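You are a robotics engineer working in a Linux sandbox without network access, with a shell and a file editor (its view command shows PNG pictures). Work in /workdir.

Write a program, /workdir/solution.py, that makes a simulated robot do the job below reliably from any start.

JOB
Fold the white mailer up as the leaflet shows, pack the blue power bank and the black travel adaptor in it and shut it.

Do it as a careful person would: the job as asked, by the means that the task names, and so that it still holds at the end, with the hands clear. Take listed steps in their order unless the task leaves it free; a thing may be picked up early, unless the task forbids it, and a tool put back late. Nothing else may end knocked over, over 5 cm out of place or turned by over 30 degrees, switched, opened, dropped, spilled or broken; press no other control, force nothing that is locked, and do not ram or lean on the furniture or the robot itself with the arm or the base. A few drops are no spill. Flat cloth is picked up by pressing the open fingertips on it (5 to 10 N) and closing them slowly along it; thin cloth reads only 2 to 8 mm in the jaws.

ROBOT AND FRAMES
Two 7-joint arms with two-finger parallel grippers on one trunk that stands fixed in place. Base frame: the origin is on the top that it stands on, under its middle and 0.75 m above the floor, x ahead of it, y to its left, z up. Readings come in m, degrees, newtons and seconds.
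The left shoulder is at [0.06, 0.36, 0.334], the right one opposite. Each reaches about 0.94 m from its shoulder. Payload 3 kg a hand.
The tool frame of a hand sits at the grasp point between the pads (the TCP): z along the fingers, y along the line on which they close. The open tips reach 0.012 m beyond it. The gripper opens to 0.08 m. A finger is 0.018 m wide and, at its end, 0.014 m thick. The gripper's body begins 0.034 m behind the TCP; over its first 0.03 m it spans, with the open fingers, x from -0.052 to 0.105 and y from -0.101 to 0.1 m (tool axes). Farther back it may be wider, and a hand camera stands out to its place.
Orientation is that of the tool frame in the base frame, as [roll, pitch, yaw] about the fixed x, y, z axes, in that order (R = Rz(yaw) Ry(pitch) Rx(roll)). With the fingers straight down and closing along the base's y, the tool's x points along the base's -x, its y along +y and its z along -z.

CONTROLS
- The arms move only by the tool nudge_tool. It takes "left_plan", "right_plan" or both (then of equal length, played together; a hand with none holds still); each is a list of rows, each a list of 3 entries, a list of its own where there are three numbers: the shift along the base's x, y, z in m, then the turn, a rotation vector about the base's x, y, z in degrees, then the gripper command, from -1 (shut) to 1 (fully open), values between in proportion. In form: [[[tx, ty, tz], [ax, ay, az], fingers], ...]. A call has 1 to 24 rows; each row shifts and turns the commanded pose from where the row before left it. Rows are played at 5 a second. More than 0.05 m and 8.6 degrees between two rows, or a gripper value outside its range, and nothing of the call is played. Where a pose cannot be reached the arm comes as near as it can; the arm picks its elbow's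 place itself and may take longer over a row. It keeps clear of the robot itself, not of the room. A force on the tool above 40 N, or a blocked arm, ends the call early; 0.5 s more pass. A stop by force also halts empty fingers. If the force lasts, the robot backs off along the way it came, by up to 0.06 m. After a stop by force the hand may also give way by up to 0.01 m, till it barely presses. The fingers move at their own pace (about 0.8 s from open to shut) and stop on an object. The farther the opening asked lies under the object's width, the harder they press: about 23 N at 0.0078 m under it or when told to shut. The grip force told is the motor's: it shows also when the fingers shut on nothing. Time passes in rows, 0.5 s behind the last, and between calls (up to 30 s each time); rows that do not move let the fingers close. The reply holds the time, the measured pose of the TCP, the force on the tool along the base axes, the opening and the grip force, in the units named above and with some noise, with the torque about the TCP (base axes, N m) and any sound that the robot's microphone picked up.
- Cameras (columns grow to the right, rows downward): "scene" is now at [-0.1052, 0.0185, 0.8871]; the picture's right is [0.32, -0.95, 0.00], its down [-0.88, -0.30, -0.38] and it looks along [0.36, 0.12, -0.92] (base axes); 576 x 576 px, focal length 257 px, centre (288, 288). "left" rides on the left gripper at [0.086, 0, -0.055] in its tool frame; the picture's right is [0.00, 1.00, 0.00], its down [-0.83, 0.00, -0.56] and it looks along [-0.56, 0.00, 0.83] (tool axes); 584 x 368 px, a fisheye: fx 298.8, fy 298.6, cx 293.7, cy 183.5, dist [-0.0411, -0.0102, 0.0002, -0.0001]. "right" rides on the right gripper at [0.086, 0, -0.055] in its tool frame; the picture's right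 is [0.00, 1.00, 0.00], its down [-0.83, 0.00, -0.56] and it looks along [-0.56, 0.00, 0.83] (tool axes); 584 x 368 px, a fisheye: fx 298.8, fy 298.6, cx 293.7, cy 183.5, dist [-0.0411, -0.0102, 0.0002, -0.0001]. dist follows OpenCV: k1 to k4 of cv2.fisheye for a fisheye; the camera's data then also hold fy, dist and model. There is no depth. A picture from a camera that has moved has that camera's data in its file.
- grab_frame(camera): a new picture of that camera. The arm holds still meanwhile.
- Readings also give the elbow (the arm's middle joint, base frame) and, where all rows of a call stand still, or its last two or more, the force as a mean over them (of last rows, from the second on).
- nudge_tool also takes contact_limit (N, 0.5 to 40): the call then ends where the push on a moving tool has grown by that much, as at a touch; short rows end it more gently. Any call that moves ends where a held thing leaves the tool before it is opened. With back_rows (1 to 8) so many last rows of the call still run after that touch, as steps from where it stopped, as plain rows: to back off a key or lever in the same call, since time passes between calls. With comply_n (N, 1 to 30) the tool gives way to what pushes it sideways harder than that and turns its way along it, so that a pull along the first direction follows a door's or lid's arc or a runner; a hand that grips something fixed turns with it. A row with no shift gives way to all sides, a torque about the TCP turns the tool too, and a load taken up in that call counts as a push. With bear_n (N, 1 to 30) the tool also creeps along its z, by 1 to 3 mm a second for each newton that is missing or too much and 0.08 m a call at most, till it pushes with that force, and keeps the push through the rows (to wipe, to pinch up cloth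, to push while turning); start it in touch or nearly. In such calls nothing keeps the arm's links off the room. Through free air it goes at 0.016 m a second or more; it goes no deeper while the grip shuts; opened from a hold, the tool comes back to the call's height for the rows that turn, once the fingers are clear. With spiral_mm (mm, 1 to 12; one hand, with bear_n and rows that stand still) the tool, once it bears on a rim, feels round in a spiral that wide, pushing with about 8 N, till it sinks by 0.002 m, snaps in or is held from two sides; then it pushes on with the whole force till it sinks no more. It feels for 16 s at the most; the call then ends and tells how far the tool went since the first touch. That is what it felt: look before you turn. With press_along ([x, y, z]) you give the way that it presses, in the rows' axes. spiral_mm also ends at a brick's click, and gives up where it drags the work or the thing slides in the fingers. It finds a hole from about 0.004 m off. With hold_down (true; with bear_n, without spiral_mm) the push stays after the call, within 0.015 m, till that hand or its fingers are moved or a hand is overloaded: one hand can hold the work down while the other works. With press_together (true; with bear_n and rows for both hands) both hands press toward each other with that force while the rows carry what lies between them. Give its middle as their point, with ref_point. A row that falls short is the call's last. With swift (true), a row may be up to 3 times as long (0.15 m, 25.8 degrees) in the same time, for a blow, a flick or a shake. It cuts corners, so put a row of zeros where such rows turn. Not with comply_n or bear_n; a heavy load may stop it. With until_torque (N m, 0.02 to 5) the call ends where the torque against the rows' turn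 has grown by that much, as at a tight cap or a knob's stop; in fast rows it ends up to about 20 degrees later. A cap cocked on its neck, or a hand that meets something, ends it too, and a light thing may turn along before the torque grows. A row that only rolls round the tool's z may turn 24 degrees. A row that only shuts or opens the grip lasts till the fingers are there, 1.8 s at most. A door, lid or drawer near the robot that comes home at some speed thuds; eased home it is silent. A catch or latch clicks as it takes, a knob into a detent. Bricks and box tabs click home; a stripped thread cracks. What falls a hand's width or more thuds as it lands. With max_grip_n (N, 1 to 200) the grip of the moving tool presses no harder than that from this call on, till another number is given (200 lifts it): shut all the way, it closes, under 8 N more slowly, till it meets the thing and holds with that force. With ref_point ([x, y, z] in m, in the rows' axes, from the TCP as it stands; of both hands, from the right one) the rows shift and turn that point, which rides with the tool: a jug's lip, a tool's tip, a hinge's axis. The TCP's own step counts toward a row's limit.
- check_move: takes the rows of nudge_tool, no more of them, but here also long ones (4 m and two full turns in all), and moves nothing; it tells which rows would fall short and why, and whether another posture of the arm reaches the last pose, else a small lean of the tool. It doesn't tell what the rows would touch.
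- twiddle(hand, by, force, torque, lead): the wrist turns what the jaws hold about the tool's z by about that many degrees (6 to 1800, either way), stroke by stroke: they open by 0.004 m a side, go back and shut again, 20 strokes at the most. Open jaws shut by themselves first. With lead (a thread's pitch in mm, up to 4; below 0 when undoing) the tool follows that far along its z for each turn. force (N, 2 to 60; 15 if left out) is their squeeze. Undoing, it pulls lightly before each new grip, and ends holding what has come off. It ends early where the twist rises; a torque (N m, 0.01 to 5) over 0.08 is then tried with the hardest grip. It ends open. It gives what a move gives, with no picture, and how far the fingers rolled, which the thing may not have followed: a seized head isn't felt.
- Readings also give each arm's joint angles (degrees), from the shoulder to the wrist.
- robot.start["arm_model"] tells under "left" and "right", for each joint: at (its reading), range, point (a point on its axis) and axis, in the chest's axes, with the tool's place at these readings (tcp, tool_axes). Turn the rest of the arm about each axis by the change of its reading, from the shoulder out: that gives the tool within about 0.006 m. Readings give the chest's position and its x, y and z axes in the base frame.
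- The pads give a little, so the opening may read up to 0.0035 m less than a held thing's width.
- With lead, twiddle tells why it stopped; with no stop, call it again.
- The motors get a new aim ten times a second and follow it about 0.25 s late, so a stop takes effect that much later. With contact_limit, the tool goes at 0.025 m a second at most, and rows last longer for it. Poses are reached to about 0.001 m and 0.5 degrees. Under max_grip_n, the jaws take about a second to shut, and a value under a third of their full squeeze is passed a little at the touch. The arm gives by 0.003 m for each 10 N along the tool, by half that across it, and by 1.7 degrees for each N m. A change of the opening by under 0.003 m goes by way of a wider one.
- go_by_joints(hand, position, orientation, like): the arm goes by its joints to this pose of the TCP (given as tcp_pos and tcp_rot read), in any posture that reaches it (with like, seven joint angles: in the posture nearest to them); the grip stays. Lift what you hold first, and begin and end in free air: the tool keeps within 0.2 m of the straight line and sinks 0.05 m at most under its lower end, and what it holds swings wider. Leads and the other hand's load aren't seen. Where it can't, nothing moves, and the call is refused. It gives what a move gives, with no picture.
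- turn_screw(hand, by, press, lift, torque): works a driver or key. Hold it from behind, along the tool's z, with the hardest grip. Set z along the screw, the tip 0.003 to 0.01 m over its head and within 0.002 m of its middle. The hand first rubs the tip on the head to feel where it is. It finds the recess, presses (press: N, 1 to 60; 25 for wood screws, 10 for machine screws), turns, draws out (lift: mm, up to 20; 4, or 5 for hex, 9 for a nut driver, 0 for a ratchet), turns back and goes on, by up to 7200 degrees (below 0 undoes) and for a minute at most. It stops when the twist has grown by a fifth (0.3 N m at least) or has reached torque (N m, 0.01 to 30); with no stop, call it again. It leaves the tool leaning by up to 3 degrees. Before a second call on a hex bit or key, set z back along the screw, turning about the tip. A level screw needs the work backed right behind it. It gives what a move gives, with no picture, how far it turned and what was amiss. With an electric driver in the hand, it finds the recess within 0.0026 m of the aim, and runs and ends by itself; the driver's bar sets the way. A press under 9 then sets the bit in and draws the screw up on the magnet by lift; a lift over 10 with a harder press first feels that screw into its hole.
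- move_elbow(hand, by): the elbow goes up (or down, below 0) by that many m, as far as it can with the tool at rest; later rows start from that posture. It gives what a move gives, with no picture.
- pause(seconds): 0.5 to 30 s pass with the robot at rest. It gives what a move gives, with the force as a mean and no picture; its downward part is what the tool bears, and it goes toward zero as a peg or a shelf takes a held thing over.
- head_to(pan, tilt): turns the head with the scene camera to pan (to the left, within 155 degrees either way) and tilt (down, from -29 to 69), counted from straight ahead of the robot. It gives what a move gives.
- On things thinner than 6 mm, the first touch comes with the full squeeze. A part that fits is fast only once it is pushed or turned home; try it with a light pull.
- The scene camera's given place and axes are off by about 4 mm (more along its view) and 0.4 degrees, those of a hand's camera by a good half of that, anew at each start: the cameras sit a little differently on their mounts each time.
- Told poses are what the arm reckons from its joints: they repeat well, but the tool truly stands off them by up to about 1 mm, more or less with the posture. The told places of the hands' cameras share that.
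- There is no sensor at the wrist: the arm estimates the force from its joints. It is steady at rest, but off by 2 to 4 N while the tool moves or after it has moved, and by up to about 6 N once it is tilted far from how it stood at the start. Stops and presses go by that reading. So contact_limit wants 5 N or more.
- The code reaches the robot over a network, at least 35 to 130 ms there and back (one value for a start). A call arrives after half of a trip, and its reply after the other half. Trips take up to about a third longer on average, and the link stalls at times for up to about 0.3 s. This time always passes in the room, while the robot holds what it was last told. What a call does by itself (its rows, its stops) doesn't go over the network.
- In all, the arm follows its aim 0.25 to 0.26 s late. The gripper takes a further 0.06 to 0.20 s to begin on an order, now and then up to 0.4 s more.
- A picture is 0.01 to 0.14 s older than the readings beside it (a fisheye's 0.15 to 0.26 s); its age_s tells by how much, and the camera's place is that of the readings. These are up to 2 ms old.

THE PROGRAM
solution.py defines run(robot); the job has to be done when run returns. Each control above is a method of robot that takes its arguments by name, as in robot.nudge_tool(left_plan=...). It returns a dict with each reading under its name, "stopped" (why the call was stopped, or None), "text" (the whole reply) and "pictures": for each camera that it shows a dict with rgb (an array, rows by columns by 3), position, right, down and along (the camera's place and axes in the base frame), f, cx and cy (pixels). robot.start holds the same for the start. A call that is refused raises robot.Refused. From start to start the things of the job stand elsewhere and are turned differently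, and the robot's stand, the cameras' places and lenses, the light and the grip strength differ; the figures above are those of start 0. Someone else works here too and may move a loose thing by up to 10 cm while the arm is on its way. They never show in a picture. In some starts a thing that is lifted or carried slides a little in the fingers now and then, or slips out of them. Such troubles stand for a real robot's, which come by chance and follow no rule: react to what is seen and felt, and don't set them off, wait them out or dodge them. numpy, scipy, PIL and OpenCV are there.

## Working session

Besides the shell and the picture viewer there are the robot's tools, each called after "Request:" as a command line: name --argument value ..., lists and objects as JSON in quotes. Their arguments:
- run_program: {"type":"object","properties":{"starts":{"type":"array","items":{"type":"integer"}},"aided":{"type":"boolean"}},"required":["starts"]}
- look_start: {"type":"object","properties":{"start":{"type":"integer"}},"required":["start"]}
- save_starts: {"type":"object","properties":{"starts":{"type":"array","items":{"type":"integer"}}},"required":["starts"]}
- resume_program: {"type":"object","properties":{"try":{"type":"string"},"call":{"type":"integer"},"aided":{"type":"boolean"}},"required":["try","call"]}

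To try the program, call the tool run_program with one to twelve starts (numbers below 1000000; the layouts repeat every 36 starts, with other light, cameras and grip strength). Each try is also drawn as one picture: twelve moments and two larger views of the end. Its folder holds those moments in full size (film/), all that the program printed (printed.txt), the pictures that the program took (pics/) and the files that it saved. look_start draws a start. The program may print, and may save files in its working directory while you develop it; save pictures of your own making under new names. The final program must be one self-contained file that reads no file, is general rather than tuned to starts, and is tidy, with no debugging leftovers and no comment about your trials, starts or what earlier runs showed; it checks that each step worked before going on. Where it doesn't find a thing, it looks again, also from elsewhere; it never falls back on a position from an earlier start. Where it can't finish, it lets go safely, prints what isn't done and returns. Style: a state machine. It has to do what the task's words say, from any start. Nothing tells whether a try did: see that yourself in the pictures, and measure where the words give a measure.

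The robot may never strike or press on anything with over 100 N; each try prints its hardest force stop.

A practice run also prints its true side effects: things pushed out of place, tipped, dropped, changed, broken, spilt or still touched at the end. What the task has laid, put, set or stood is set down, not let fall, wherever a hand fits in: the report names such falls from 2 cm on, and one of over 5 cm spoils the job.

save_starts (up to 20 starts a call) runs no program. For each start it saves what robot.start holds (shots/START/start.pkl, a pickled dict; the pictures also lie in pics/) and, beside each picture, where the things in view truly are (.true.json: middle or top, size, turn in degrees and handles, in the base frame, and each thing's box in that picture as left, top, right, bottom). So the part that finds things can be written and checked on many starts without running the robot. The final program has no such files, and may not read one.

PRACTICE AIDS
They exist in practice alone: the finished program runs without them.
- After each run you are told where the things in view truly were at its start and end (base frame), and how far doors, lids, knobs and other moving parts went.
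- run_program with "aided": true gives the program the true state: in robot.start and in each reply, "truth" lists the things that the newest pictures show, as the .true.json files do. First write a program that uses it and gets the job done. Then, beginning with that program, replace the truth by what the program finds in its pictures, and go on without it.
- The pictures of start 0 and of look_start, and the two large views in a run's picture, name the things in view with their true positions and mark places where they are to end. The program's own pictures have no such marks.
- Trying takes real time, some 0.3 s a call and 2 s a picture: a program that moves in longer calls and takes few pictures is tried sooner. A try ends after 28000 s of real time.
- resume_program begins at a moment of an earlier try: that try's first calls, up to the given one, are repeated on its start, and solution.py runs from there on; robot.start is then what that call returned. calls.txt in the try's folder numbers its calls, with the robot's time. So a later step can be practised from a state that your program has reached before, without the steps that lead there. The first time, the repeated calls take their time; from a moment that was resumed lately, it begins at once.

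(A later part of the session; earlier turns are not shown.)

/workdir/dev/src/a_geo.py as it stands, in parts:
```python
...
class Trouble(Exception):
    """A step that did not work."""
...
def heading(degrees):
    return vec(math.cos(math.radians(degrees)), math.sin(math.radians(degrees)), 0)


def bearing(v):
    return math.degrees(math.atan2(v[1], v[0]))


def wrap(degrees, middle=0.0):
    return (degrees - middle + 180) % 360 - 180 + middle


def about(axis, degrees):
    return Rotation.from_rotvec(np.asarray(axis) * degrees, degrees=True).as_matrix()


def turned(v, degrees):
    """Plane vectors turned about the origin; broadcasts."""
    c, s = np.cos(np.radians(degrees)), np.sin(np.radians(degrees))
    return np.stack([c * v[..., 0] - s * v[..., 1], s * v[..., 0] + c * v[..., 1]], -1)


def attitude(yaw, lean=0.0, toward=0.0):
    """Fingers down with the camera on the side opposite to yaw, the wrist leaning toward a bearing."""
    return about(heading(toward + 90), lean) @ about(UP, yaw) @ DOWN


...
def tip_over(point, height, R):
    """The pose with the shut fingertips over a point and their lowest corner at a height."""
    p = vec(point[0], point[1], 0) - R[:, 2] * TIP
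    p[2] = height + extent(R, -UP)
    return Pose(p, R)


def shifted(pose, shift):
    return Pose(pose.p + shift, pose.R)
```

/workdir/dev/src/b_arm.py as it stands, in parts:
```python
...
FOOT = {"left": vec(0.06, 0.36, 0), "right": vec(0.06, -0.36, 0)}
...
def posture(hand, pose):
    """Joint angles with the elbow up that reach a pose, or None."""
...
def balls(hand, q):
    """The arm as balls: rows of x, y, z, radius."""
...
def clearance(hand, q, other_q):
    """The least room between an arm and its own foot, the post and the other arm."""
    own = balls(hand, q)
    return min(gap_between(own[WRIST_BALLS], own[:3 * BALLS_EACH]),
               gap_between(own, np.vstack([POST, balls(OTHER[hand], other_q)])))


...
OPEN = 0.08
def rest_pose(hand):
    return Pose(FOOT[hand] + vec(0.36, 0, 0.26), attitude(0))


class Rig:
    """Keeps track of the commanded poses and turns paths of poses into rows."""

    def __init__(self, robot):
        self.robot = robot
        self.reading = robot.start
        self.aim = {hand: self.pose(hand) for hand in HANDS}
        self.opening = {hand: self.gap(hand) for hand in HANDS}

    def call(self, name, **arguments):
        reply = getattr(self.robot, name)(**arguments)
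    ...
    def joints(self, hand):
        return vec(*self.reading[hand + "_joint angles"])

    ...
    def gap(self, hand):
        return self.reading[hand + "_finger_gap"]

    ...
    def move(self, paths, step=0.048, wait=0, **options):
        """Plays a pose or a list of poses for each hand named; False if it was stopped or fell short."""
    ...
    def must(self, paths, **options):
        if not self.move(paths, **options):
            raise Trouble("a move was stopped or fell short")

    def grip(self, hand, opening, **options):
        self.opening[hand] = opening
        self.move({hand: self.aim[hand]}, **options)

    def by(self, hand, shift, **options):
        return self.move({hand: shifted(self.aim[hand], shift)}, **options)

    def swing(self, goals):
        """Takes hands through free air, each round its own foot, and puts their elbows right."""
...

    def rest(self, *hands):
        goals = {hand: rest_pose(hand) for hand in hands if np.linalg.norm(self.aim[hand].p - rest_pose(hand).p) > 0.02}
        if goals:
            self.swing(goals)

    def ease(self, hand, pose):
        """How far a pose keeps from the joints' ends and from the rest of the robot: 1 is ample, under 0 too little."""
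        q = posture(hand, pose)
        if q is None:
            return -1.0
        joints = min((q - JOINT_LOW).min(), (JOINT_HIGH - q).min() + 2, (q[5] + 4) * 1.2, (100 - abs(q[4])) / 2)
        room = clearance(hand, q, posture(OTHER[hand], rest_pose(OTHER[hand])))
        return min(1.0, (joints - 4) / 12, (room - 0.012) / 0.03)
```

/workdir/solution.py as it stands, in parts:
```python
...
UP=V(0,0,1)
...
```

```bash
cd /workdir/dev; cat > src/c_blank.py <<'E'


# ---------------------------------------------------------------------------- the blank and the room

# The mailer's frame: X along the front wall, Y from the middle of the bottom toward the lid.
CARD = 0.003
HALF_OUTLINE = np.array([
    (0.012, -0.134), (0.090, -0.134), (0.090, -0.132), (0.121, -0.130), (0.146, -0.116), (0.146, -0.0628),
    (0.166, -0.0628), (0.166, -0.0588), (0.243, -0.056), (0.243, 0.056), (0.166, 0.0588), (0.166, 0.0628),
    (0.146, 0.0628), (0.146, 0.116), (0.121, 0.130), (0.090, 0.132), (0.082, 0.137), (0.093, 0.138), (0.105, 0.144),
    (0.121, 0.157), (0.133, 0.170), (0.145, 0.187), (0.145, 0.224), (0.082, 0.246), (0.082, 0.253), (0.0765, 0.253),
    (0.0765, 0.298), (0.071, 0.312), (0.057, 0.318)])
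OUTLINE = np.vstack([HALF_OUTLINE, HALF_OUTLINE[::-1] * (-1, 1)])
MIDDLE = vec(0, 0.061)


class Place(namedtuple("Place", "x y yaw")):
    """Where a thing lies on the table."""

    def at(self, X=0.0, Y=0.0, z=0.0):
        return vec(self.x, self.y, z) + X * heading(self.yaw) + Y * heading(self.yaw + 90)

    def spread(self, points):
        return turned(points, self.yaw) + (self.x, self.y)

    def moved(self, shift):
        return Place(self.x + shift[0], self.y + shift[1], self.yaw)


class Room:
    """A map of the table: its bounds and what else lies on it."""

    CELL = 0.01
    CORNER = vec(-0.6, -1.0)
    SHAPE = (150, 210)

    def __init__(self, table, clutter):
        self.table = table
        self.clutter = clutter
        self.update([])

    @classmethod
    def cells(cls):
        return np.stack(np.indices(cls.SHAPE), -1) * cls.CELL + cls.CORNER

    def update(self, outlines):
        taken = self.clutter.astype(np.uint8)
        for outline in outlines:
            cv2.fillPoly(taken, [np.round((outline - self.CORNER) / self.CELL)[:, ::-1].astype(np.int32)], 1)
        self.free = self.CELL * (cv2.distanceTransform(1 - taken, cv2.DIST_L2, 5).clip(0, 100)
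                                 - cv2.distanceTransform(taken, cv2.DIST_L2, 5))

    def distance(self, points):
        """From points to the nearest thing on the table."""
        index = np.clip(np.round((points[..., :2] - self.CORNER) / self.CELL), 0, np.array(self.SHAPE) - 1).astype(int)
        return self.free[index[..., 0], index[..., 1]]

    def inside(self, points):
        """From points to the table's edge; below 0 beyond it."""
        x0, x1, y0, y1 = self.table
        x, y = points[..., 0], points[..., 1]
        return np.minimum(np.minimum(x - x0, x1 - x), np.minimum(y - y0, y1 - y))


# ---------------------------------------------------------------------------- planning how the flat blank slides

GYRATION = 0.15
PUSH_LENGTHS = vec(0.008, 0.016, 0.026, 0.04, 0.06, 0.08, 0.105, 0.13, 0.16, 0.19, 0.22, 0.25)
RIM = OUTLINE[[3, 4, 8, 9, 21, 22, 27, 28]]
RIM = np.vstack([RIM, RIM * (-1, 1), [(0, -0.134), (0, 0.318), (0.243, 0), (-0.243, 0)]]) - MIDDLE
Pushes = namedtuple("Pushes", "way turn shift tip")


def edge_pushes():
    """For seats of a fingertip round the blank and lengths of a push: how the blank and the tip move."""
    seats = []
    for a, b, count in (((0.035, -0.134), (0.095, -0.134), 3), ((0.146, -0.101), (0.146, -0.095), 1),
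                        ((0.185, -0.058), (0.22, -0.057), 2), ((0.243, -0.035), (0.243, 0.035), 3),
                        ((0.22, 0.057), (0.185, 0.058), 2), ((0.146, 0.095), (0.146, 0.101), 1),
                        ((0.145, 0.205), (0.145, 0.21), 1), ((0.125, 0.231), (0.115, 0.2345), 1),
                        ((0.0765, 0.285), (0.0765, 0.29), 1), ((0.04, 0.318), (0.0, 0.318), 2)):
        inward = heading(bearing(np.subtract(b, a)) + 90)[:2]
        seats += [(point - 0.012 * inward, inward, (-14, 0, 14)) for point in np.linspace(a, b, count)]
    for point, way, spread in (((0.158, -0.075), 135, 50), ((0.158, 0.075), -135, 50), ((0.127, 0.143), -174, 50),
                               ((0.089, 0.256), -145, 40)):
        seats.append((vec(*point), heading(way)[:2], np.linspace(-spread, spread, 5)))
    seats += [(point * (-1, 1), way * (-1, 1), slants) for point, way, slants in seats if point[0] > 1e-6]
    seat, way, force = np.array([(point - MIDDLE, way, turned(way, slant))
                                 for point, way, slants in seats for slant in slants]).transpose(1, 0, 2)
    spin = (seat[:, 0] * force[:, 1] - seat[:, 1] * force[:, 0]) / GYRATION ** 2
    spin[np.abs(spin) < 1e-3] = 1e-3
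    speed = np.linalg.norm(force + spin[:, None] * turned(seat, 90), axis=1)
    turn = np.degrees((spin / speed)[:, None] * PUSH_LENGTHS)
    pole = (turned(force, 90) / spin[:, None])[:, None]
    shift = pole - turned(pole, turn)
    tip = np.concatenate([(seat - 0.03 * way)[:, None], seat[:, None], shift + turned(seat[:, None], turn)], 1)
    return Pushes(way, turn, shift, tip)


PUSHES = edge_pushes()


def within_reach(hand, points, room):
    """Where an upright hand can work on the table."""
    radius = np.linalg.norm(points - FOOT[hand][:2], axis=-1)
    x, outward = points[..., 0], points[..., 1] * SIDE[hand]
    return ((radius > 0.32) & (radius < 0.72) & (x > np.where(outward > 0.15, 0.2, 0.15)) & (outward > -0.16)
            & (outward < 0.62) & (room.distance(points) > 0.035))


def plan_slide(place, goal, room):
    """The first move of a cheap series of pushes on the edge, which turn, and drags, which shift.

    Gives (None, shift, None) for a drag and (hand, path of the fingertip, bearing of its way in) for a push.
    """
    def middle(p):
        return np.r_[p.spread(MIDDLE), p.yaw]

    def risk(states):
        rim = states[:, None, :2] + turned(RIM[None], states[:, 2:])
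        hit = np.maximum(0.02 - room.distance(rim).min(1), 0)
        overhang = np.maximum(-room.inside(rim).min(1) - 0.08, 0)
        return (hit / 0.015) ** 2 + (overhang / 0.04) ** 2

    start, end = middle(place), middle(goal)
    if abs(wrap(start[2] - end[2])) < 2:
        return None, end[:2] - start[:2], None
    spots = np.array([(x, y) for x in np.arange(0.11, 0.26, 0.035) for y in np.arange(-0.16, 0.17, 0.08)] + [end[:2]])
    states, cost, first = start[None], np.zeros(1), None
    best_cost, best_move = math.inf, None
    for _ in range(8):
        tips = states[:, None, None, :2] + turned(PUSHES.tip[None], states[:, 2][:, None, None])
        left, right = (np.logical_and.accumulate(within_reach(hand, tips, room), 2)[:, :, 2:] for hand in HANDS)
        i, j, k = np.nonzero(left | right)
        pushed = np.c_[states[i, :2] + turned(PUSHES.shift[j, k], states[i, 2]), states[i, 2] + PUSHES.turn[j, k]]
        risks = np.zeros(left.shape)
        risks[i, j, k] = risk(pushed)
        push_cost = cost[i] + 1 + np.maximum.accumulate(risks, 2)[i, j, k] + 0.6 * (PUSH_LENGTHS[k] / 0.25) ** 2
        use_right = right[i, j, k] & (~left[i, j, k] | (tips[i, j, 1, 1] + tips[i, j, k + 2, 1] > 0))
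        m, n = np.indices((len(states), len(spots))).reshape(2, -1)
        dragged = np.c_[spots[n], states[m, 2]]
        way = np.linalg.norm((dragged - states[m])[:, :2], axis=1)
        drag_cost = (cost[m] + 0.7 + way / 0.1 + np.maximum(risk(dragged), risk((dragged + states[m]) / 2))
                     + 10 * (way < 0.02))
        first = np.vstack([np.c_[j, k, use_right], np.c_[n, n * 0 - 1, n * 0]]) if first is None else first[np.r_[i, m]]
        states, cost = np.vstack([pushed, dragged]), np.r_[push_cost, drag_cost]
        askew = np.abs(wrap(states[:, 2] - end[2]))
        remainder = np.linalg.norm((states - end)[:, :2], axis=1) / 0.1
        total = cost + remainder + np.where(askew < 3.4, askew / 3.4, 50 + askew / 3)
        if total.min() < best_cost:
            best_cost, best_move = total.min(), first[total.argmin()]
        order = np.argsort(cost + 0.7 * remainder + askew / 17)[:3000]
        distinct = np.unique(np.round(states[order] / (0.03, 0.04, 11.5)).astype(int), axis=0, return_index=True)[1]
        keep = order[np.sort(distinct)[:30]]
        states, cost, first = states[keep], cost[keep], first[keep]
        if cost.min() + 1 > best_cost:
            break
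    j, k, hand = best_move
    if k < 0:
        return None, spots[j] - start[:2], None
    return HANDS[hand], start[:2] + turned(PUSHES.tip[j, :k + 3], place.yaw), bearing(PUSHES.way[j]) + place.yaw
E
cat > src/f_items.py <<'E'


# ---------------------------------------------------------------------------- handling the two items

Item = namedtuple("Item", "name width length height")
BANK = Item("blue power bank", 0.054, 0.1, 0.022)
ADAPTOR = Item("black travel adaptor", 0.05, 0.056, 0.026)
Grasp = namedtuple("Grasp", "hand R across")


def footprint(item, place):
    return place.spread(np.array([(-1, -1), (1, -1), (1, 1), (-1, 1)]) * (item.width / 2, item.length / 2))


class Handler:
    """Picks the items up and sets them down."""

    def __init__(self, rig, eyes):
        self.rig, self.eyes = rig, eyes

    def choose_grasp(self, item, place):
        options = []
        for hand in HANDS:
            radius = np.linalg.norm(place.at() - FOOT[hand])
            for turn in (90, 270) if item.length > 0.06 else (0, 90, 180, 270):
                across = item.width if turn % 180 else item.length
                for skew in (0, -15, 15):
                    for lean in (0, 14, 28, 40):
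                        yaw = place.yaw + turn + skew
                        if radius < 0.75:
                            options.append((lean + 1.5 * abs(skew) + 25 * (radius > 0.45) + 100 * across,
                                            Grasp(hand, attitude(yaw, lean, yaw), across)))
        for _, grasp in sorted(options, key=lambda option: option[0]):
            pose = tip_over(place.at(), 0.004, grasp.R)
            if all(self.rig.ease(grasp.hand, shifted(pose, rise * UP)) > 0.3 for rise in (0, 0.08)):
                return grasp
        return None

    def draw_out(self, item, place):
        """Drags an item that no grasp reaches away from the nearer arm's foot, by a fingertip on its top."""
        hand = min(HANDS, key=lambda name: np.linalg.norm(place.at() - FOOT[name]))
        outward = bearing(place.at() - FOOT[hand])
        way = 0.07 * heading(outward * 0.4)
        for hand in (hand, OTHER[hand]):
            for lean in (25, 35, 45):
                for toward in (outward, outward * 0.7, outward * 0.4, 0):
                    start = tip_over(place.at(), item.height, attitude(toward, lean, toward))
                    if all(self.rig.ease(hand, shifted(start, shift)) > 0.3 for shift in (0, way, 0.08 * UP)):
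                        self.rig.reach(hand, start, opening=0)
                        self.rig.by(hand, -0.0025 * UP, step=0.002)
                        self.rig.by(hand, way, step=0.005)
                        self.rig.by(hand, 0.08 * UP)
                        return
        raise Trouble("the %s is out of reach" % item.name)

    def pick(self, item, depth):
        """Grips an item with the fingertips that far below its top and lifts it; gives the grasp and its place."""
        rig = self.rig
        for _ in range(6):
            rig.rest(*HANDS)
            place = self.eyes.item(item)
            grasp = self.choose_grasp(item, place)
            if grasp is None:
                self.draw_out(item, place)
                continue
            hand = grasp.hand
            rig.opening[hand] = OPEN
            rig.swing({hand: tip_over(place.at(), item.height + 0.06, grasp.R)})
            seen = self.eyes.item_near(item, place, hand)
            if seen is None or np.linalg.norm(seen.at() - place.at()) > 0.02 or abs(seen.yaw - place.yaw) > 12:
                continue
            R = about(UP, seen.yaw - place.yaw) @ grasp.R
            rig.move({hand: tip_over(seen.at(), item.height + 0.01, R)})
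            if rig.move({hand: tip_over(seen.at(), item.height - depth, R)}, step=0.005, contact_limit=8):
                rig.grip(hand, 0)
                if self.holds(grasp) and rig.by(hand, 0.045 * UP, step=0.015) and self.holds(grasp):
                    return grasp._replace(R=R), seen
                rig.move({hand: tip_over(seen.at(), item.height - depth, R)}, step=0.01, contact_limit=8)
                rig.grip(hand, OPEN)
            rig.by(hand, 0.06 * UP)
        raise Trouble("the %s could not be picked up" % item.name)

    def holds(self, grasp):
        return abs(self.rig.gap(grasp.hand) - grasp.across + 0.001) < 0.006

    def parking_pose(self, grasp, height):
        """The nearest free spot at the side of the table that the hand reaches with ease."""
        room, hand = self.eyes.room, grasp.hand
        spots = Room.cells()[::2, ::2].reshape(-1, 2)
        radius = np.linalg.norm(spots - FOOT[hand][:2], axis=1)
        margin = np.minimum(room.distance(spots) - 0.02, room.inside(spots))
        cost = (np.abs(radius - 0.38) + 4 * np.maximum(0.09 - margin, 0)
                + 2 * np.maximum(0.52 - spots[:, 1] * SIDE[hand], 0))
        cost[(margin < 0.055) | (radius < 0.32) | (spots[:, 0] < 0.1)] = math.inf
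        for i in np.argsort(cost)[:30]:
            pose = tip_over(spots[i], height, attitude(0))
            lean = math.degrees(math.acos(min(1, -grasp.R[2, 2])))
            yaw = bearing(pose.p - FOOT[hand])
            pose = tip_over(spots[i], height, attitude(yaw, lean, yaw))
            if cost[i] < math.inf and self.rig.ease(hand, pose) > 0.3:
                return pose
        raise Trouble("there is no room to put an item aside")

    def put_aside(self, item, blank):
        rig = self.rig
        grasp, _ = self.pick(item, item.height - 0.004)
        others = [footprint(other, self.eyes.places[other]) for other in (BANK, ADAPTOR) if other != item]
        self.eyes.room.update(others + [blank.spread(OUTLINE)])
        pose = self.parking_pose(grasp, 0.004)
        rig.swing({grasp.hand: shifted(pose, 0.045 * UP)})
        if self.holds(grasp):
            rig.move({grasp.hand: shifted(pose, 0.012 * UP)}, step=0.015)
            rig.move({grasp.hand: shifted(pose, -0.001 * UP)}, step=0.003, contact_limit=7)
        rig.grip(grasp.hand, OPEN)
        rig.by(grasp.hand, 0.07 * UP)
E
cat > src/g_slide.py <<'E'


# ---------------------------------------------------------------------------- sliding the mailer

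class Slider:
    """Shifts and turns the mailer on the table with a shut hand."""

    def __init__(self, rig, eyes):
        self.rig, self.eyes = rig, eyes

    def push(self, hand, path, way_in):
        rig = self.rig
        ends = (path[0], path[len(path) // 2], path[-1])
        turn = wrap(bearing(path[-1] - path[-2]) - bearing(path[2] - path[1])) if len(path) > 3 else 0

        def poses(yaw, points, height):
            return [tip_over(point, height, attitude(yaw + turn * share))
                    for point, share in zip(points, np.linspace(0, 1, len(points)))]

        def comfort(yaw):
            return min(rig.ease(hand, pose) for pose in poses(yaw, ends, 0)) - abs(wrap(yaw)) / 1000

        yaw = max((way_in + quarter for quarter in (0, 90, 180, 270)), key=comfort)
        rig.rest(OTHER[hand])
        rig.reach(hand, poses(yaw, ends, 0.0008)[0], opening=0, slow=0.006)
        rig.move({hand: poses(yaw, path, 0.0008)}, step=0.009)
        away = path[-2] - path[-1]
        rig.move({hand: [shifted(rig.aim[hand], np.r_[0.004 * away / np.linalg.norm(away), rise])
                         for rise in (0.003, 0.07)]})

    def drag_pose(self, spots, shift):
        """The first of the spots that a hand, on a corner of its fingertip, can take along the shift."""
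        best = (-math.inf, None, None)
        for rank, spot in enumerate(spots):
            for hand in sorted(HANDS, key=lambda name: (spot[1] + shift[1] / 2) * SIDE[name]):
                outward = bearing(spot + shift / 2 - FOOT[hand])
                for toward in (outward / 2, 0, outward):
                    pose = tip_over(spot, CARD, attitude(toward + 30 * SIDE[hand], 22, toward))
                    ease = min(self.rig.ease(hand, shifted(pose, move)) for move in (0, shift))
                    best = max(best, (min(ease, 0.5) - 0.01 * rank, hand, pose), key=lambda option: option[0])
                    if ease >= 0.5:
                        return hand, pose
        if best[0] < 0:
            raise Trouble("no hand reaches the mailer")
        return best[1:]

    def drag(self, spots, shift):
        rig = self.rig
        shift = vec(shift[0], shift[1], 0)
        shift *= min(1.25, 0.16 / np.linalg.norm(shift))
        hand, pose = self.drag_pose(spots, shift)
        rig.rest(OTHER[hand])
        rig.reach(hand, pose, opening=0)
        if rig.by(hand, -0.003 * UP, step=0.002):
            rig.by(hand, shift, step=0.004)
        rig.by(hand, 0.07 * UP)

    def slide_flat(self, goal):
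        room = self.eyes.room
        for _ in range(30):
            self.rig.rest(*HANDS)
            place = self.eyes.blank()
            if abs(place.x - goal.x) < 0.008 and abs(place.y - goal.y) < 0.015 and abs(wrap(place.yaw - goal.yaw)) < 3.4:
                return place
            room.update([footprint(item, self.eyes.places[item]) for item in (BANK, ADAPTOR)])
            hand, path, way_in = plan_slide(place, goal, room)
            if hand:
                self.push(hand, path, way_in)
                continue
            offsets = np.array([(X, Y) for X in np.arange(-0.2, 0.21, 0.025) for Y in np.arange(-0.105, 0.29, 0.025)])
            offsets = offsets[[cv2.pointPolygonTest(OUTLINE.astype(np.float32), (X, Y), True) > 0.02 for X, Y in offsets]]
            spots = place.spread(offsets)
            arm = spots - place.spread(MIDDLE)
            aside = np.abs(arm[:, 0] * path[1] - arm[:, 1] * path[0]) / np.linalg.norm(path)
            usable = np.all([(room.inside(points) > 0.02) & (points[:, 0] > 0.125) for points in (spots, spots + path)], 0)
            order = np.argsort(3 * aside + np.linalg.norm(arm, axis=1) + 10 * ~usable)[:12]
            self.drag([np.r_[spot, 0] for spot in spots[order]], path)
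        raise Trouble("the blank did not come to its place")
E
python3 - <<'E'
p='/workdir/dev/src/b_arm.py'; s=open(p).read()
s=s.replace('''    def rest(self, *hands):''','''    def reach(self, hand, pose, opening, slow=0.004):
        """Comes down on a pose from above, the last bit slowly."""
        self.opening[hand] = opening
        self.swing({hand: shifted(pose, 0.07 * UP)})
        self.must({hand: shifted(pose, slow * UP)}, step=0.022)
        return self.move({hand: pose}, step=0.003)

    def rest(self, *hands):''')
s=s.replace('''        return min(1.0, (joints - 4) / 12, (room - 0.012) / 0.03)''','''        body = balls(hand, q)
        walls = min((body[:, 1] - body[:, 3]).min() - self.walls[0], self.walls[1] - (body[:, 1] + body[:, 3]).max())
        return min(1.0, (joints - 4) / 12, (room - 0.012) / 0.03, walls / 0.02)''')
s=s.replace('''        self.opening = {hand: self.gap(hand) for hand in HANDS}
''','''        self.opening = {hand: self.gap(hand) for hand in HANDS}
        self.walls = (-1.0, 1.0)
''')
s=s.replace('''        room = clearance(hand, q, posture(OTHER[hand], rest_pose(OTHER[hand])))''','''        room = clearance(hand, q, REST_POSTURE[OTHER[hand]])''')
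s=s.replace('''class Rig:''','''REST_POSTURE = {hand: posture(hand, rest_pose(hand)) for hand in HANDS}


class Rig:''')
open(p,'w').write(s)
E
cat > devtools.py <<'E'


# ============================================================ DEV ONLY
LOG = open('log.txt', 'w')
np.set_printoptions(precision=4, suppress=True, linewidth=200)
def log(*a):
    print(*a, file=LOG); LOG.flush()
SH={'front wall':'F','back wall':'B','lid':'L','tuck flap':'T','left front ear':'lfe','right front ear':'rfe','left back ear':'lbe','right back ear':'rbe','left outer wall':'lo','left wall top':'lt','left inner wall':'li','right outer wall':'ro','right wall top':'rt','right inner wall':'ri','left lid wing':'lw','right lid wing':'rw'}
class DevRig(Rig):
    def __init__(s, robot):
        s.n = 0; s.things = {}; s.ang = {}; s.seen = {}; s.verbose = False; s.box = None
        super().__init__(robot); s.take(robot.start)
        for h in HANDS:
            if robot.start[h + '_grip_force'] > 3: s.opening[h] = 0
    def take(s, r):
        tr = r.get('truth', [])
        if isinstance(tr, dict): tr = tr.get('things', [])
        s.seen = {}; s.fresh = set()
        for t in tr:
            n = t['name']; s.things[n] = t; s.fresh.add(n)
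            if n == 'white mailer': s.box = Place(t['centre'][0], t['centre'][1], t['yaw']); s.tilt = (t.get('tilt'), t['centre'][2])
            elif n.startswith('white mailer ') and n[13:] in SH: s.ang[SH[n[13:]]] = s.seen[SH[n[13:]]] = t['now']
        Y = []
        for n, t in s.things.items():
            if n in s.fresh and n[13:] in ('front wall', 'back wall', 'left outer wall', 'right outer wall'):
                Y.append((n[13:], vec(*t['pivot'])))
        s.pivots = dict(Y)
    def call(s, name, **kw):
        try: r = super().call(name, **kw)
        except s.robot.Refused as e:
            log('   REFUSED', name, str(e)[:200]); raise
        s.n += 1; s.take(r)
        extra = ' '.join(l for l in r['text'].split('\n') if not l.startswith(('left_','right_','time_s','chest','head pan','pictures','truth','left joints','right joints','stopped','stops so far')))
        if name != 'grab_frame' and (r.get('stopped') or extra.strip()): log(f'   [{s.n}] {name}', r.get('stopped') and str(r['stopped'])[:110] or '', extra[:220])
        return r
    def say(s, tag, hands='lr'):
        r = s.reading; o = f"[{s.n}] {tag} t={r['time_s']:.0f}"
        for h in HANDS:
            if h[0] in hands:
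                o += f" | {h[0]} {np.round(s.pose(h).p*1000).astype(int).tolist()} F{np.round(s.force(h)).astype(int).tolist()} g{s.gap(h)*1000:.0f}".replace(', ', ',')
                if 'q' in hands: o += ' q' + str(np.round(s.joints(h)).astype(int).tolist()).replace(' ', '')
        b = s.box
        log(o, f'| box {b.x*1000:.0f},{b.y*1000:.0f},{b.yaw:.0f}' + (f' tilt{s.tilt}' if s.tilt[0] else '') if b else '', ' '.join(f'{k}={v:.0f}' for k, v in sorted(s.seen.items()) if abs(v) > 1.5))
    def look(s, c='scene'): return s.call('grab_frame', camera=c)
class TruthEyes:
    def __init__(s, rig):
        s.rig = rig; s.places = {}; s.room = None
    def survey(s):
        rig = s.rig; rig.call('head_to', pan=0, tilt=69); rig.look()
        k = STAND(rig)
        table, boxes = {'A': ((-0.45, 0.37, -0.68, 0.88), [(-0.41,-0.12,-0.25,0.5), (-0.14,0.11,0.72,0.95)]),
                        'B': ((-0.1, 0.72, -0.59, 0.95), [(0.42,0.7,-0.13,0.9), (0.19,0.43,-0.53,-0.30)]),
                        'C': ((-0.1, 0.72, -0.95, 0.56), [(0.42,0.7,-0.53,0.11), (0.19,0.43,-0.9,-0.68)])}[k]
        P = Room.cells(); cl = np.zeros(Room.SHAPE, bool)
        for x0, x1, y0, y1 in boxes: cl |= (P[...,0] > x0) & (P[...,0] < x1) & (P[...,1] > y0) & (P[...,1] < y1)
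        s.room = Room(table, cl); rig.walls = (table[2], table[3] + 0.03)
        for it in (BANK, ADAPTOR): s.item(it)
    def get(s, it):
        t = s.rig.things[it.name]; s.places[it] = Place(t['centre'][0], t['centre'][1], t['yaw']); return s.places[it]
    def item(s, it):
        s.rig.look()
        for c in HANDS:
            if it.name not in s.rig.fresh: s.rig.look(c)
        if it.name not in s.rig.fresh: log('   not seen', it.name)
        return s.get(it)
    def item_near(s, it, place, hand):
        s.rig.look(hand); p = s.get(it); return p._replace(yaw=wrap(p.yaw, place.yaw))
    def blank(s):
        s.rig.look()
        for it in (BANK, ADAPTOR):
            if it.name in s.rig.fresh: s.get(it)
        s.rig.say('blank', ''); return s.rig.box
def STAND(rig):
    b = rig.box
    if b.y < -0.1: return 'C'
    return 'B' if any(abs(b.x - x) < 0.012 and abs(b.y - y) < 0.012 and abs(wrap(b.yaw - a)) < 5 for x, y, a in ((0.17,0.11,135),(0.08,0.15,-91),(0.16,0.19,-140),(0.08,0.18,-77))) else 'A'
def run(robot):
    import traceback
    try: experiment(robot)
    except Exception: log(traceback.format_exc())
E
cat > x1.py <<'E'
def experiment(robot):
    rig = DevRig(robot); eyes = TruthEyes(rig)
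    rig.rest(*HANDS); eyes.survey()
    handler = Handler(rig, eyes); slider = Slider(rig, eyes)
    for it in (BANK, ADAPTOR):
        for _ in range(3):
            p = eyes.places[it]; log(it.name, p)
            if abs(p.y) > 0.38: break
            handler.put_aside(it, rig.box); rig.say('aside'); rig.rest(*HANDS); eyes.item(it)
    P = slider.push; D = slider.drag
    def push(h, path, w): log('  push', h, path[1], path[-1]); P(h, path, w)
    def drag(s, d): log('  drag', d); D(s, d)
    slider.push = push; slider.drag = drag
    slider.slide_flat(Place(0.06, 0, -90)); rig.say('DONE')
E
cat > build.sh <<'E'
#!/bin/bash
cd /workdir; cat dev/src/*.py dev/devtools.py "$@" > solution.py; python3 -m py_compile solution.py
E
cat > logs.sh <<'E'
#!/bin/bash
cd /workdir; n=$(ls runs | tail -1 | cut -d_ -f1); for d in runs/${2:-$n}_*; do echo "== $d"; cut -c1-${1:-220} $d/log.txt; done
E
chmod +x *.sh; cd ..; dev/build.sh dev/x1.py; cd tmp; python3 -c "
exec(open('../solution.py').read())
import time
P=Room.cells(); room=Room((-0.45,0.37,-0.68,0.88),P[...,0]<-0.12)
t=time.time(); print(plan_slide(Place(0.23,0.23,122),Place(0.06,0,-90),room)); print(time.time()-t)
"
```

```text
('left', array([[0.4153, 0.1241],
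       [0.3994, 0.1495],
       [0.3996, 0.1575],
       [0.3996, 0.1655],
       [0.3993, 0.1755],
       [0.3985, 0.1895],
       [0.3962, 0.2094],
       [0.3928, 0.2291],
       [0.3868, 0.2533]]), 122.0)
0.14293241500854492
```

Request:
run_program --starts '[0,9,29,24]' --aided true

```text
start 0: the program ran to its end; ended at 148 s after 81 calls; force stops 0; side effects: none; picture: runs/022_start0/film.png
truly, at the start (base frame, m): white mailer middle [0.229, 0.227, 0.002], turned 122.0 degrees; blue power bank middle [0.151, -0.184, 0.011], turned -51.0 degrees; white mailer inside top [0.225, 0.225, 0.003], turned 122.0 degrees; black travel adaptor middle [0.314, 0.6, 0.013], turned -57.0 degrees; white mailer right front ear middle [0.249, 0.378, 0.002], turned to -0.0 degrees (shut 90.0, open 0.0); white mailer left inner wall middle [0.339, 0.049, 0.002], turned to 0.0 degrees (shut 90.0, open 0.0); white mailer left front ear middle [0.373, 0.178, 0.002], turned to -0.0 degrees (shut 90.0, open 0.0); white mailer left wall top middle [0.318, 0.083, 0.002], turned to 0.0 degrees (shut 90.0, open 0.0); white mailer front wall middle [0.312, 0.279, 0.002], turned to 0.0 degrees (shut 90.0, open 0.0); white mailer left outer wall middle [0.297, 0.117, 0.002], turned to 0.0 degrees (shut 90.0, open 0.0); white mailer right wall top middle [0.139, 0.371, 0.002], turned to 0.0 degrees (shut 90.0, open 0.0); white mailer right outer wall middle [0.16, 0.338, 0.002], turned to 0.0 degrees (shut 90.0, open 0.0); white mailer right inner wall middle [0.119, 0.405, 0.002], turned to 0.0 degrees (shut 90.0, open 0.0)
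truly, at the end (base frame, m): white mailer middle [0.107, 0.389, 0.002], turned -91.0 degrees; blue power bank middle [0.221, 0.72, 0.011], turned 156.0 degrees; black travel adaptor middle [0.314, 0.6, 0.013], turned -57.0 degrees; white mailer right lid wing middle [0.299, 0.275, 0.002], turned to 0.0 degrees (shut 90.0, open 0.0); white mailer tuck flap middle [0.394, 0.382, 0.002], turned to -0.0 degrees (shut 90.0, open 0.0); white mailer lid middle [0.301, 0.384, 0.002], turned to 0.0 degrees (shut 90.0, open 0.0); white mailer right back ear middle [0.201, 0.269, 0.002], turned to 0.0 degrees (shut 90.0, open 0.0); white mailer back wall middle [0.205, 0.387, 0.002], turned to -0.0 degrees (shut 90.0, open 0.0); white mailer left lid wing middle [0.304, 0.494, 0.002], turned to 0.0 degrees (shut 90.0, open 0.0); white mailer right wall top middle [0.103, 0.219, 0.002], turned to 0.0 degrees (shut 90.0, open 0.0); white mailer right outer wall middle [0.104, 0.259, 0.002], turned to 0.0 degrees (shut 90.0, open 0.0); white mailer right inner wall middle [0.102, 0.18, 0.002], turned to -0.0 degrees (shut 90.0, open 0.0); white mailer left back ear middle [0.206, 0.504, 0.002], turned to 0.1 degrees (shut 90.0, open 0.0); white mailer right front ear middle [0.008, 0.274, 0.002], turned to 0.0 degrees (shut 90.0, open 0.0); white mailer front wall middle [0.009, 0.391, 0.002], turned to 0.0 degrees (shut 90.0, open 0.0)
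truly, parts that move: white mailer right front ear turns from 90 (shut) to 0 (open) degrees: -0 at the start, -0 to -0 on the way, 0 at the end; white mailer left inner wall turns from 90 (shut) to 0 (open) degrees: 0 at the start, -0.7 to 0.1 on the way, 0 at the end; white mailer left front ear turns from 90 (shut) to 0 (open) degrees: -0 at the start, -0 to -0 on the way, 0 at the end; white mailer left wall top turns from 90 (shut) to 0 (open) degrees: 0 at the start, -0.6 to 0 on the way, -0 at the end; white mailer front wall turns from 90 (shut) to 0 (open) degrees: 0 at the start, 0 to 0 on the way, 0 at the end; white mailer left outer wall turns from 90 (shut) to 0 (open) degrees: 0 at the start, 0 to 0.4 on the way, 0 at the end; white mailer right wall top turns from 90 (shut) to 0 (open) degrees: 0 at the start, 0 to 0 on the way, 0 at the end; white mailer right outer wall turns from 90 (shut) to 0 (open) degrees: 0 at the start, 0 to 0 on the way, 0 at the end

start 9: the program ran to its end; ended at 89 s after 49 calls; force stops 0; side effects: none; picture: runs/022_start9/film.png
truly, at the start (base frame, m): white mailer middle [0.078, 0.155, 0.002], turned -91.0 degrees; blue power bank middle [0.261, 0.551, 0.011], turned 72.0 degrees; white mailer inside top [0.082, 0.155, 0.003], turned -91.0 degrees; black travel adaptor middle [0.256, -0.165, 0.013], turned 87.0 degrees; yellow long-sleeved t-shirt middle [0.565, 0.044, 0.024], its own corners (two of the hem, then the upper outer ends) [[0.627, 0.084, 0.009], [0.631, 0.043, 0.006], [0.601, -0.035, 0.008], [0.488, 0.052, 0.006]], the middle of its top edge [0.589, -0.039, 0.006], 18% lying open; red t-shirt middle [0.552, 0.34, 0.023], its own corners (two of the hem, then the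 upper outer ends) [[0.636, 0.308, 0.007], [0.553, 0.295, 0.026], [0.521, 0.387, 0.006], [0.629, 0.224, 0.006]], the middle of its top edge [0.461, 0.346, 0.008], 25% lying open; laundry tray middle [0.56, 0.19, 0.02], turned -90.0 degrees; white mailer tuck flap middle [0.365, 0.149, 0.002], turned to -0.0 degrees (shut 90.0, open 0.0); mailer leaflet middle [0.591, 0.748, 0.133], turned -91.0 degrees; white mailer left lid wing middle [0.275, 0.26, 0.002], turned to 0.0 degrees (shut 90.0, open 0.0); white mailer right lid wing middle [0.27, 0.041, 0.002], turned to 0.0 degrees (shut 90.0, open 0.0); white mailer lid middle [0.272, 0.151, 0.002], turned to -0.0 degrees (shut 90.0, open 0.0); white mailer left back ear middle [0.177, 0.271, 0.002], turned to 0.0 degrees (shut 90.0, open 0.0); white mailer left inner wall middle [0.082, 0.364, 0.002], turned to 0.0 degrees (shut 90.0, open 0.0); white mailer right back ear middle [0.171, 0.035, 0.002], turned to 0.0 degrees (shut 90.0, open 0.0)
truly, at the end (base frame, m): white mailer middle [0.061, 0.001, 0.002], turned -91.0 degrees; blue power bank middle [0.261, 0.551, 0.011], turned 72.0 degrees; black travel adaptor middle [0.181, 0.719, 0.013], turned -18.0 degrees; folded teal t-shirt middle [0.305, -0.398, 0.031], turned -89.0 degrees; red t-shirt middle [0.552, 0.34, 0.023], its own corners (two of the hem, then the upper outer ends) [[0.636, 0.308, 0.007], [0.553, 0.295, 0.025], [0.521, 0.387, 0.006], [0.629, 0.224, 0.006]], the middle of its top edge [0.461, 0.346, 0.008], 25% lying open; folded teal t-shirt middle [0.313, -0.393, 0.01], turned -91.0 degrees; laundry tray middle [0.56, 0.19, 0.02], turned -90.0 degrees; white mailer right lid wing middle [0.253, -0.112, 0.002], turned to 0.1 degrees (shut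 90.0, open 0.0); white mailer left lid wing middle [0.258, 0.107, 0.002], turned to 0.0 degrees (shut 90.0, open 0.0); yellow long-sleeved t-shirt middle [0.565, 0.044, 0.024], its own corners (two of the hem, then the upper outer ends) [[0.627, 0.084, 0.009], [0.631, 0.043, 0.006], [0.601, -0.035, 0.008], [0.488, 0.052, 0.006]], the middle of its top edge [0.589, -0.039, 0.006], 18% lying open; white mailer left back ear middle [0.16, 0.117, 0.002], turned to 0.0 degrees (shut 90.0, open 0.0); white mailer right back ear middle [0.155, -0.118, 0.002], turned to 0.0 degrees (shut 90.0, open 0.0); white mailer tuck flap middle [0.348, -0.005, 0.002], turned to 0.0 degrees (shut 90.0, open 0.0)
truly, parts that move: white mailer tuck flap turns from 90 (shut) to 0 (open) degrees: -0 at the start, -0 to -0 on the way, 0 at the end; white mailer left lid wing turns from 90 (shut) to 0 (open) degrees: 0 at the start, 0 to 0 on the way, 0 at the end; white mailer right lid wing turns from 90 (shut) to 0 (open) degrees: 0 at the start, 0 to 0.1 on the way, 0.1 at the end; white mailer lid turns from 90 (shut) to 0 (open) degrees: -0 at the start, -0 to -0 on the way, 0 at the end; white mailer left back ear turns from 90 (shut) to 0 (open) degrees: 0 at the start, 0 to 0 on the way, 0 at the end; white mailer left inner wall turns from 90 (shut) to 0 (open) degrees: 0 at the start, 0 to 0 on the way, 0 at the end; white mailer right back ear turns from 90 (shut) to 0 (open) degrees: 0 at the start, 0 to 0 on the way, 0 at the end; white mailer back wall turns from 90 (shut) to 0 (open) degrees: -0 at the start, -0 to -0 on the way, -0 at the end

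start 29: the program ran to its end; ended at 344 s after 190 calls; force stops 1, the hardest at 40 N; side effects: none; picture: runs/022_start29/film.png
truly, at the start (base frame, m): white mailer middle [0.258, 0.268, 0.002], turned 67.0 degrees; blue power bank middle [0.091, -0.142, 0.011], turned 133.0 degrees; white mailer inside top [0.254, 0.269, 0.003], turned 67.0 degrees; black travel adaptor middle [0.187, 0.661, 0.013], turned 60.0 degrees; folded teal t-shirt middle [-0.004, 0.898, 0.031], turned 91.0 degrees; folded teal t-shirt middle [-0.013, 0.893, 0.01], turned 89.0 degrees; white mailer left front ear middle [0.301, 0.122, 0.002], turned to -0.0 degrees (shut 90.0, open 0.0); white mailer front wall middle [0.348, 0.23, 0.002], turned to 0.0 degrees (shut 90.0, open 0.0); white mailer left outer wall middle [0.207, 0.148, 0.002], turned to 0.0 degrees (shut 90.0, open 0.0); white mailer left wall top middle [0.192, 0.111, 0.002], turned to 0.0 degrees (shut 90.0, open 0.0); white mailer left inner wall middle [0.177, 0.075, 0.002], turned to 0.0 degrees (shut 90.0, open 0.0); white mailer right front ear middle [0.393, 0.338, 0.002], turned to -0.0 degrees (shut 90.0, open 0.0); white mailer right lid wing middle [0.121, 0.444, 0.002], turned to 0.0 degrees (shut 90.0, open 0.0)
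truly, at the end (base frame, m): white mailer middle [0.066, 0.005, 0.002], turned -90.0 degrees; blue power bank middle [0.309, -0.192, 0.011], turned 119.0 degrees; black travel adaptor middle [0.187, 0.661, 0.013], turned 60.0 degrees; white mailer left lid wing middle [0.261, 0.114, 0.002], turned to 0.2 degrees (shut 90.0, open 0.0); white mailer right lid wing middle [0.26, -0.105, 0.002], turned to 0.0 degrees (shut 90.0, open 0.0); white mailer left back ear middle [0.163, 0.122, 0.002], turned to 0.1 degrees (shut 90.0, open 0.0); white mailer right back ear middle [0.162, -0.113, 0.002], turned to 0.1 degrees (shut 90.0, open 0.0); white mailer tuck flap middle [0.353, 0.004, 0.002], turned to 0.2 degrees (shut 90.0, open 0.0)
truly, parts that move: white mailer left front ear turns from 90 (shut) to 0 (open) degrees: -0 at the start, -0 to 0.2 on the way, 0.2 at the end; white mailer front wall turns from 90 (shut) to 0 (open) degrees: 0 at the start, 0 to 0.1 on the way, 0 at the end; white mailer left outer wall turns from 90 (shut) to 0 (open) degrees: 0 at the start, 0 to 0.1 on the way, 0 at the end; white mailer left wall top turns from 90 (shut) to 0 (open) degrees: 0 at the start, 0 to 0 on the way, 0 at the end; white mailer left inner wall turns from 90 (shut) to 0 (open) degrees: 0 at the start, 0 to 0 on the way, 0 at the end; white mailer right front ear turns from 90 (shut) to 0 (open) degrees: -0 at the start, -0 to -0 on the way, 0 at the end; white mailer right lid wing turns from 90 (shut) to 0 (open) degrees: 0 at the start, 0 to 0.1 on the way, 0 at the end; white mailer right outer wall turns from 90 (shut) to 0 (open) degrees: 0 at the start, 0 to 0.1 on the way, 0 at the end

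start 24: the program ran to its end; ended at 151 s after 77 calls; force stops 0; side effects: none; picture: runs/022_start24/film.png
truly, at the start (base frame, m): white mailer middle [0.16, 0.188, 0.002], turned -140.0 degrees; blue power bank middle [0.12, 0.568, 0.011], turned -107.0 degrees; white mailer inside top [0.162, 0.185, 0.003], turned -140.0 degrees; black travel adaptor middle [0.089, -0.173, 0.013], turned -122.0 degrees; yellow long-sleeved t-shirt middle [0.565, 0.044, 0.024], its own corners (two of the hem, then the upper outer ends) [[0.627, 0.084, 0.009], [0.631, 0.043, 0.006], [0.601, -0.035, 0.008], [0.488, 0.052, 0.006]], the middle of its top edge [0.589, -0.039, 0.006], 18% lying open; laundry tray middle [0.56, 0.19, 0.02], turned -90.0 degrees; white mailer left lid wing middle [0.369, 0.111, 0.002], turned to 0.0 degrees (shut 90.0, open 0.0); white mailer tuck flap middle [0.346, -0.031, 0.002], turned to -0.0 degrees (shut 90.0, open 0.0); red t-shirt middle [0.552, 0.34, 0.023], its own corners (two of the hem, then the upper outer ends) [[0.636, 0.308, 0.007], [0.553, 0.295, 0.026], [0.521, 0.387, 0.006], [0.629, 0.224, 0.006]], the middle of its top edge [0.461, 0.346, 0.008], 25% lying open; white mailer lid middle [0.286, 0.04, 0.002], turned to -0.0 degrees (shut 90.0, open 0.0); white mailer left back ear middle [0.312, 0.191, 0.002], turned to 0.0 degrees (shut 90.0, open 0.0); white mailer back wall middle [0.223, 0.113, 0.002], turned to -0.0 degrees (shut 90.0, open 0.0)
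truly, at the end (base frame, m): white mailer middle [0.067, -0.004, 0.002], turned -93.0 degrees; blue power bank middle [0.12, 0.568, 0.011], turned -107.0 degrees; black travel adaptor middle [0.541, -0.441, 0.013], turned 170.0 degrees; folded teal t-shirt middle [0.305, -0.398, 0.031], turned -89.0 degrees; red t-shirt middle [0.552, 0.34, 0.023], its own corners (two of the hem, then the upper outer ends) [[0.636, 0.308, 0.007], [0.553, 0.295, 0.026], [0.521, 0.387, 0.006], [0.629, 0.224, 0.006]], the middle of its top edge [0.461, 0.346, 0.008], 25% lying open; folded teal t-shirt middle [0.313, -0.393, 0.01], turned -91.0 degrees; laundry tray middle [0.56, 0.19, 0.02], turned -90.0 degrees; white mailer right lid wing middle [0.257, -0.122, 0.002], turned to 0.1 degrees (shut 90.0, open 0.0); white mailer left lid wing middle [0.267, 0.096, 0.002], turned to 0.0 degrees (shut 90.0, open 0.0); yellow long-sleeved t-shirt middle [0.565, 0.044, 0.024], its own corners (two of the hem, then the upper outer ends) [[0.627, 0.084, 0.009], [0.631, 0.043, 0.006], [0.601, -0.035, 0.008], [0.488, 0.052, 0.006]], the middle of its top edge [0.589, -0.039, 0.006], 18% lying open; white mailer tuck flap middle [0.354, -0.017, 0.002], turned to -0.0 degrees (shut 90.0, open 0.0); white mailer right back ear middle [0.159, -0.126, 0.002], turned to 0.1 degrees (shut 90.0, open 0.0); white mailer left back ear middle [0.169, 0.109, 0.002], turned to 0.2 degrees (shut 90.0, open 0.0); mailer leaflet middle [0.513, 0.754, 0.133], turned -86.0 degrees
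truly, parts that move: white mailer left lid wing turns from 90 (shut) to 0 (open) degrees: 0 at the start, 0 to 0 on the way, 0 at the end; white mailer tuck flap turns from 90 (shut) to 0 (open) degrees: -0 at the start, -0 to -0 on the way, -0 at the end; white mailer lid turns from 90 (shut) to 0 (open) degrees: -0 at the start, -0 to -0 on the way, 0 at the end; white mailer left back ear turns from 90 (shut) to 0 (open) degrees: 0 at the start, 0 to 0.2 on the way, 0.2 at the end; white mailer back wall turns from 90 (shut) to 0 (open) degrees: -0 at the start, -0 to -0 on the way, -0 at the end; white mailer left inner wall turns from 90 (shut) to 0 (open) degrees: 0 at the start, 0 to 0 on the way, 0 at the end; white mailer left wall top turns from 90 (shut) to 0 (open) degrees: 0 at the start, 0 to 0 on the way, 0 at the end; white mailer left outer wall turns from 90 (shut) to 0 (open) degrees: 0 at the start, 0 to 0 on the way, -0 at the end
```

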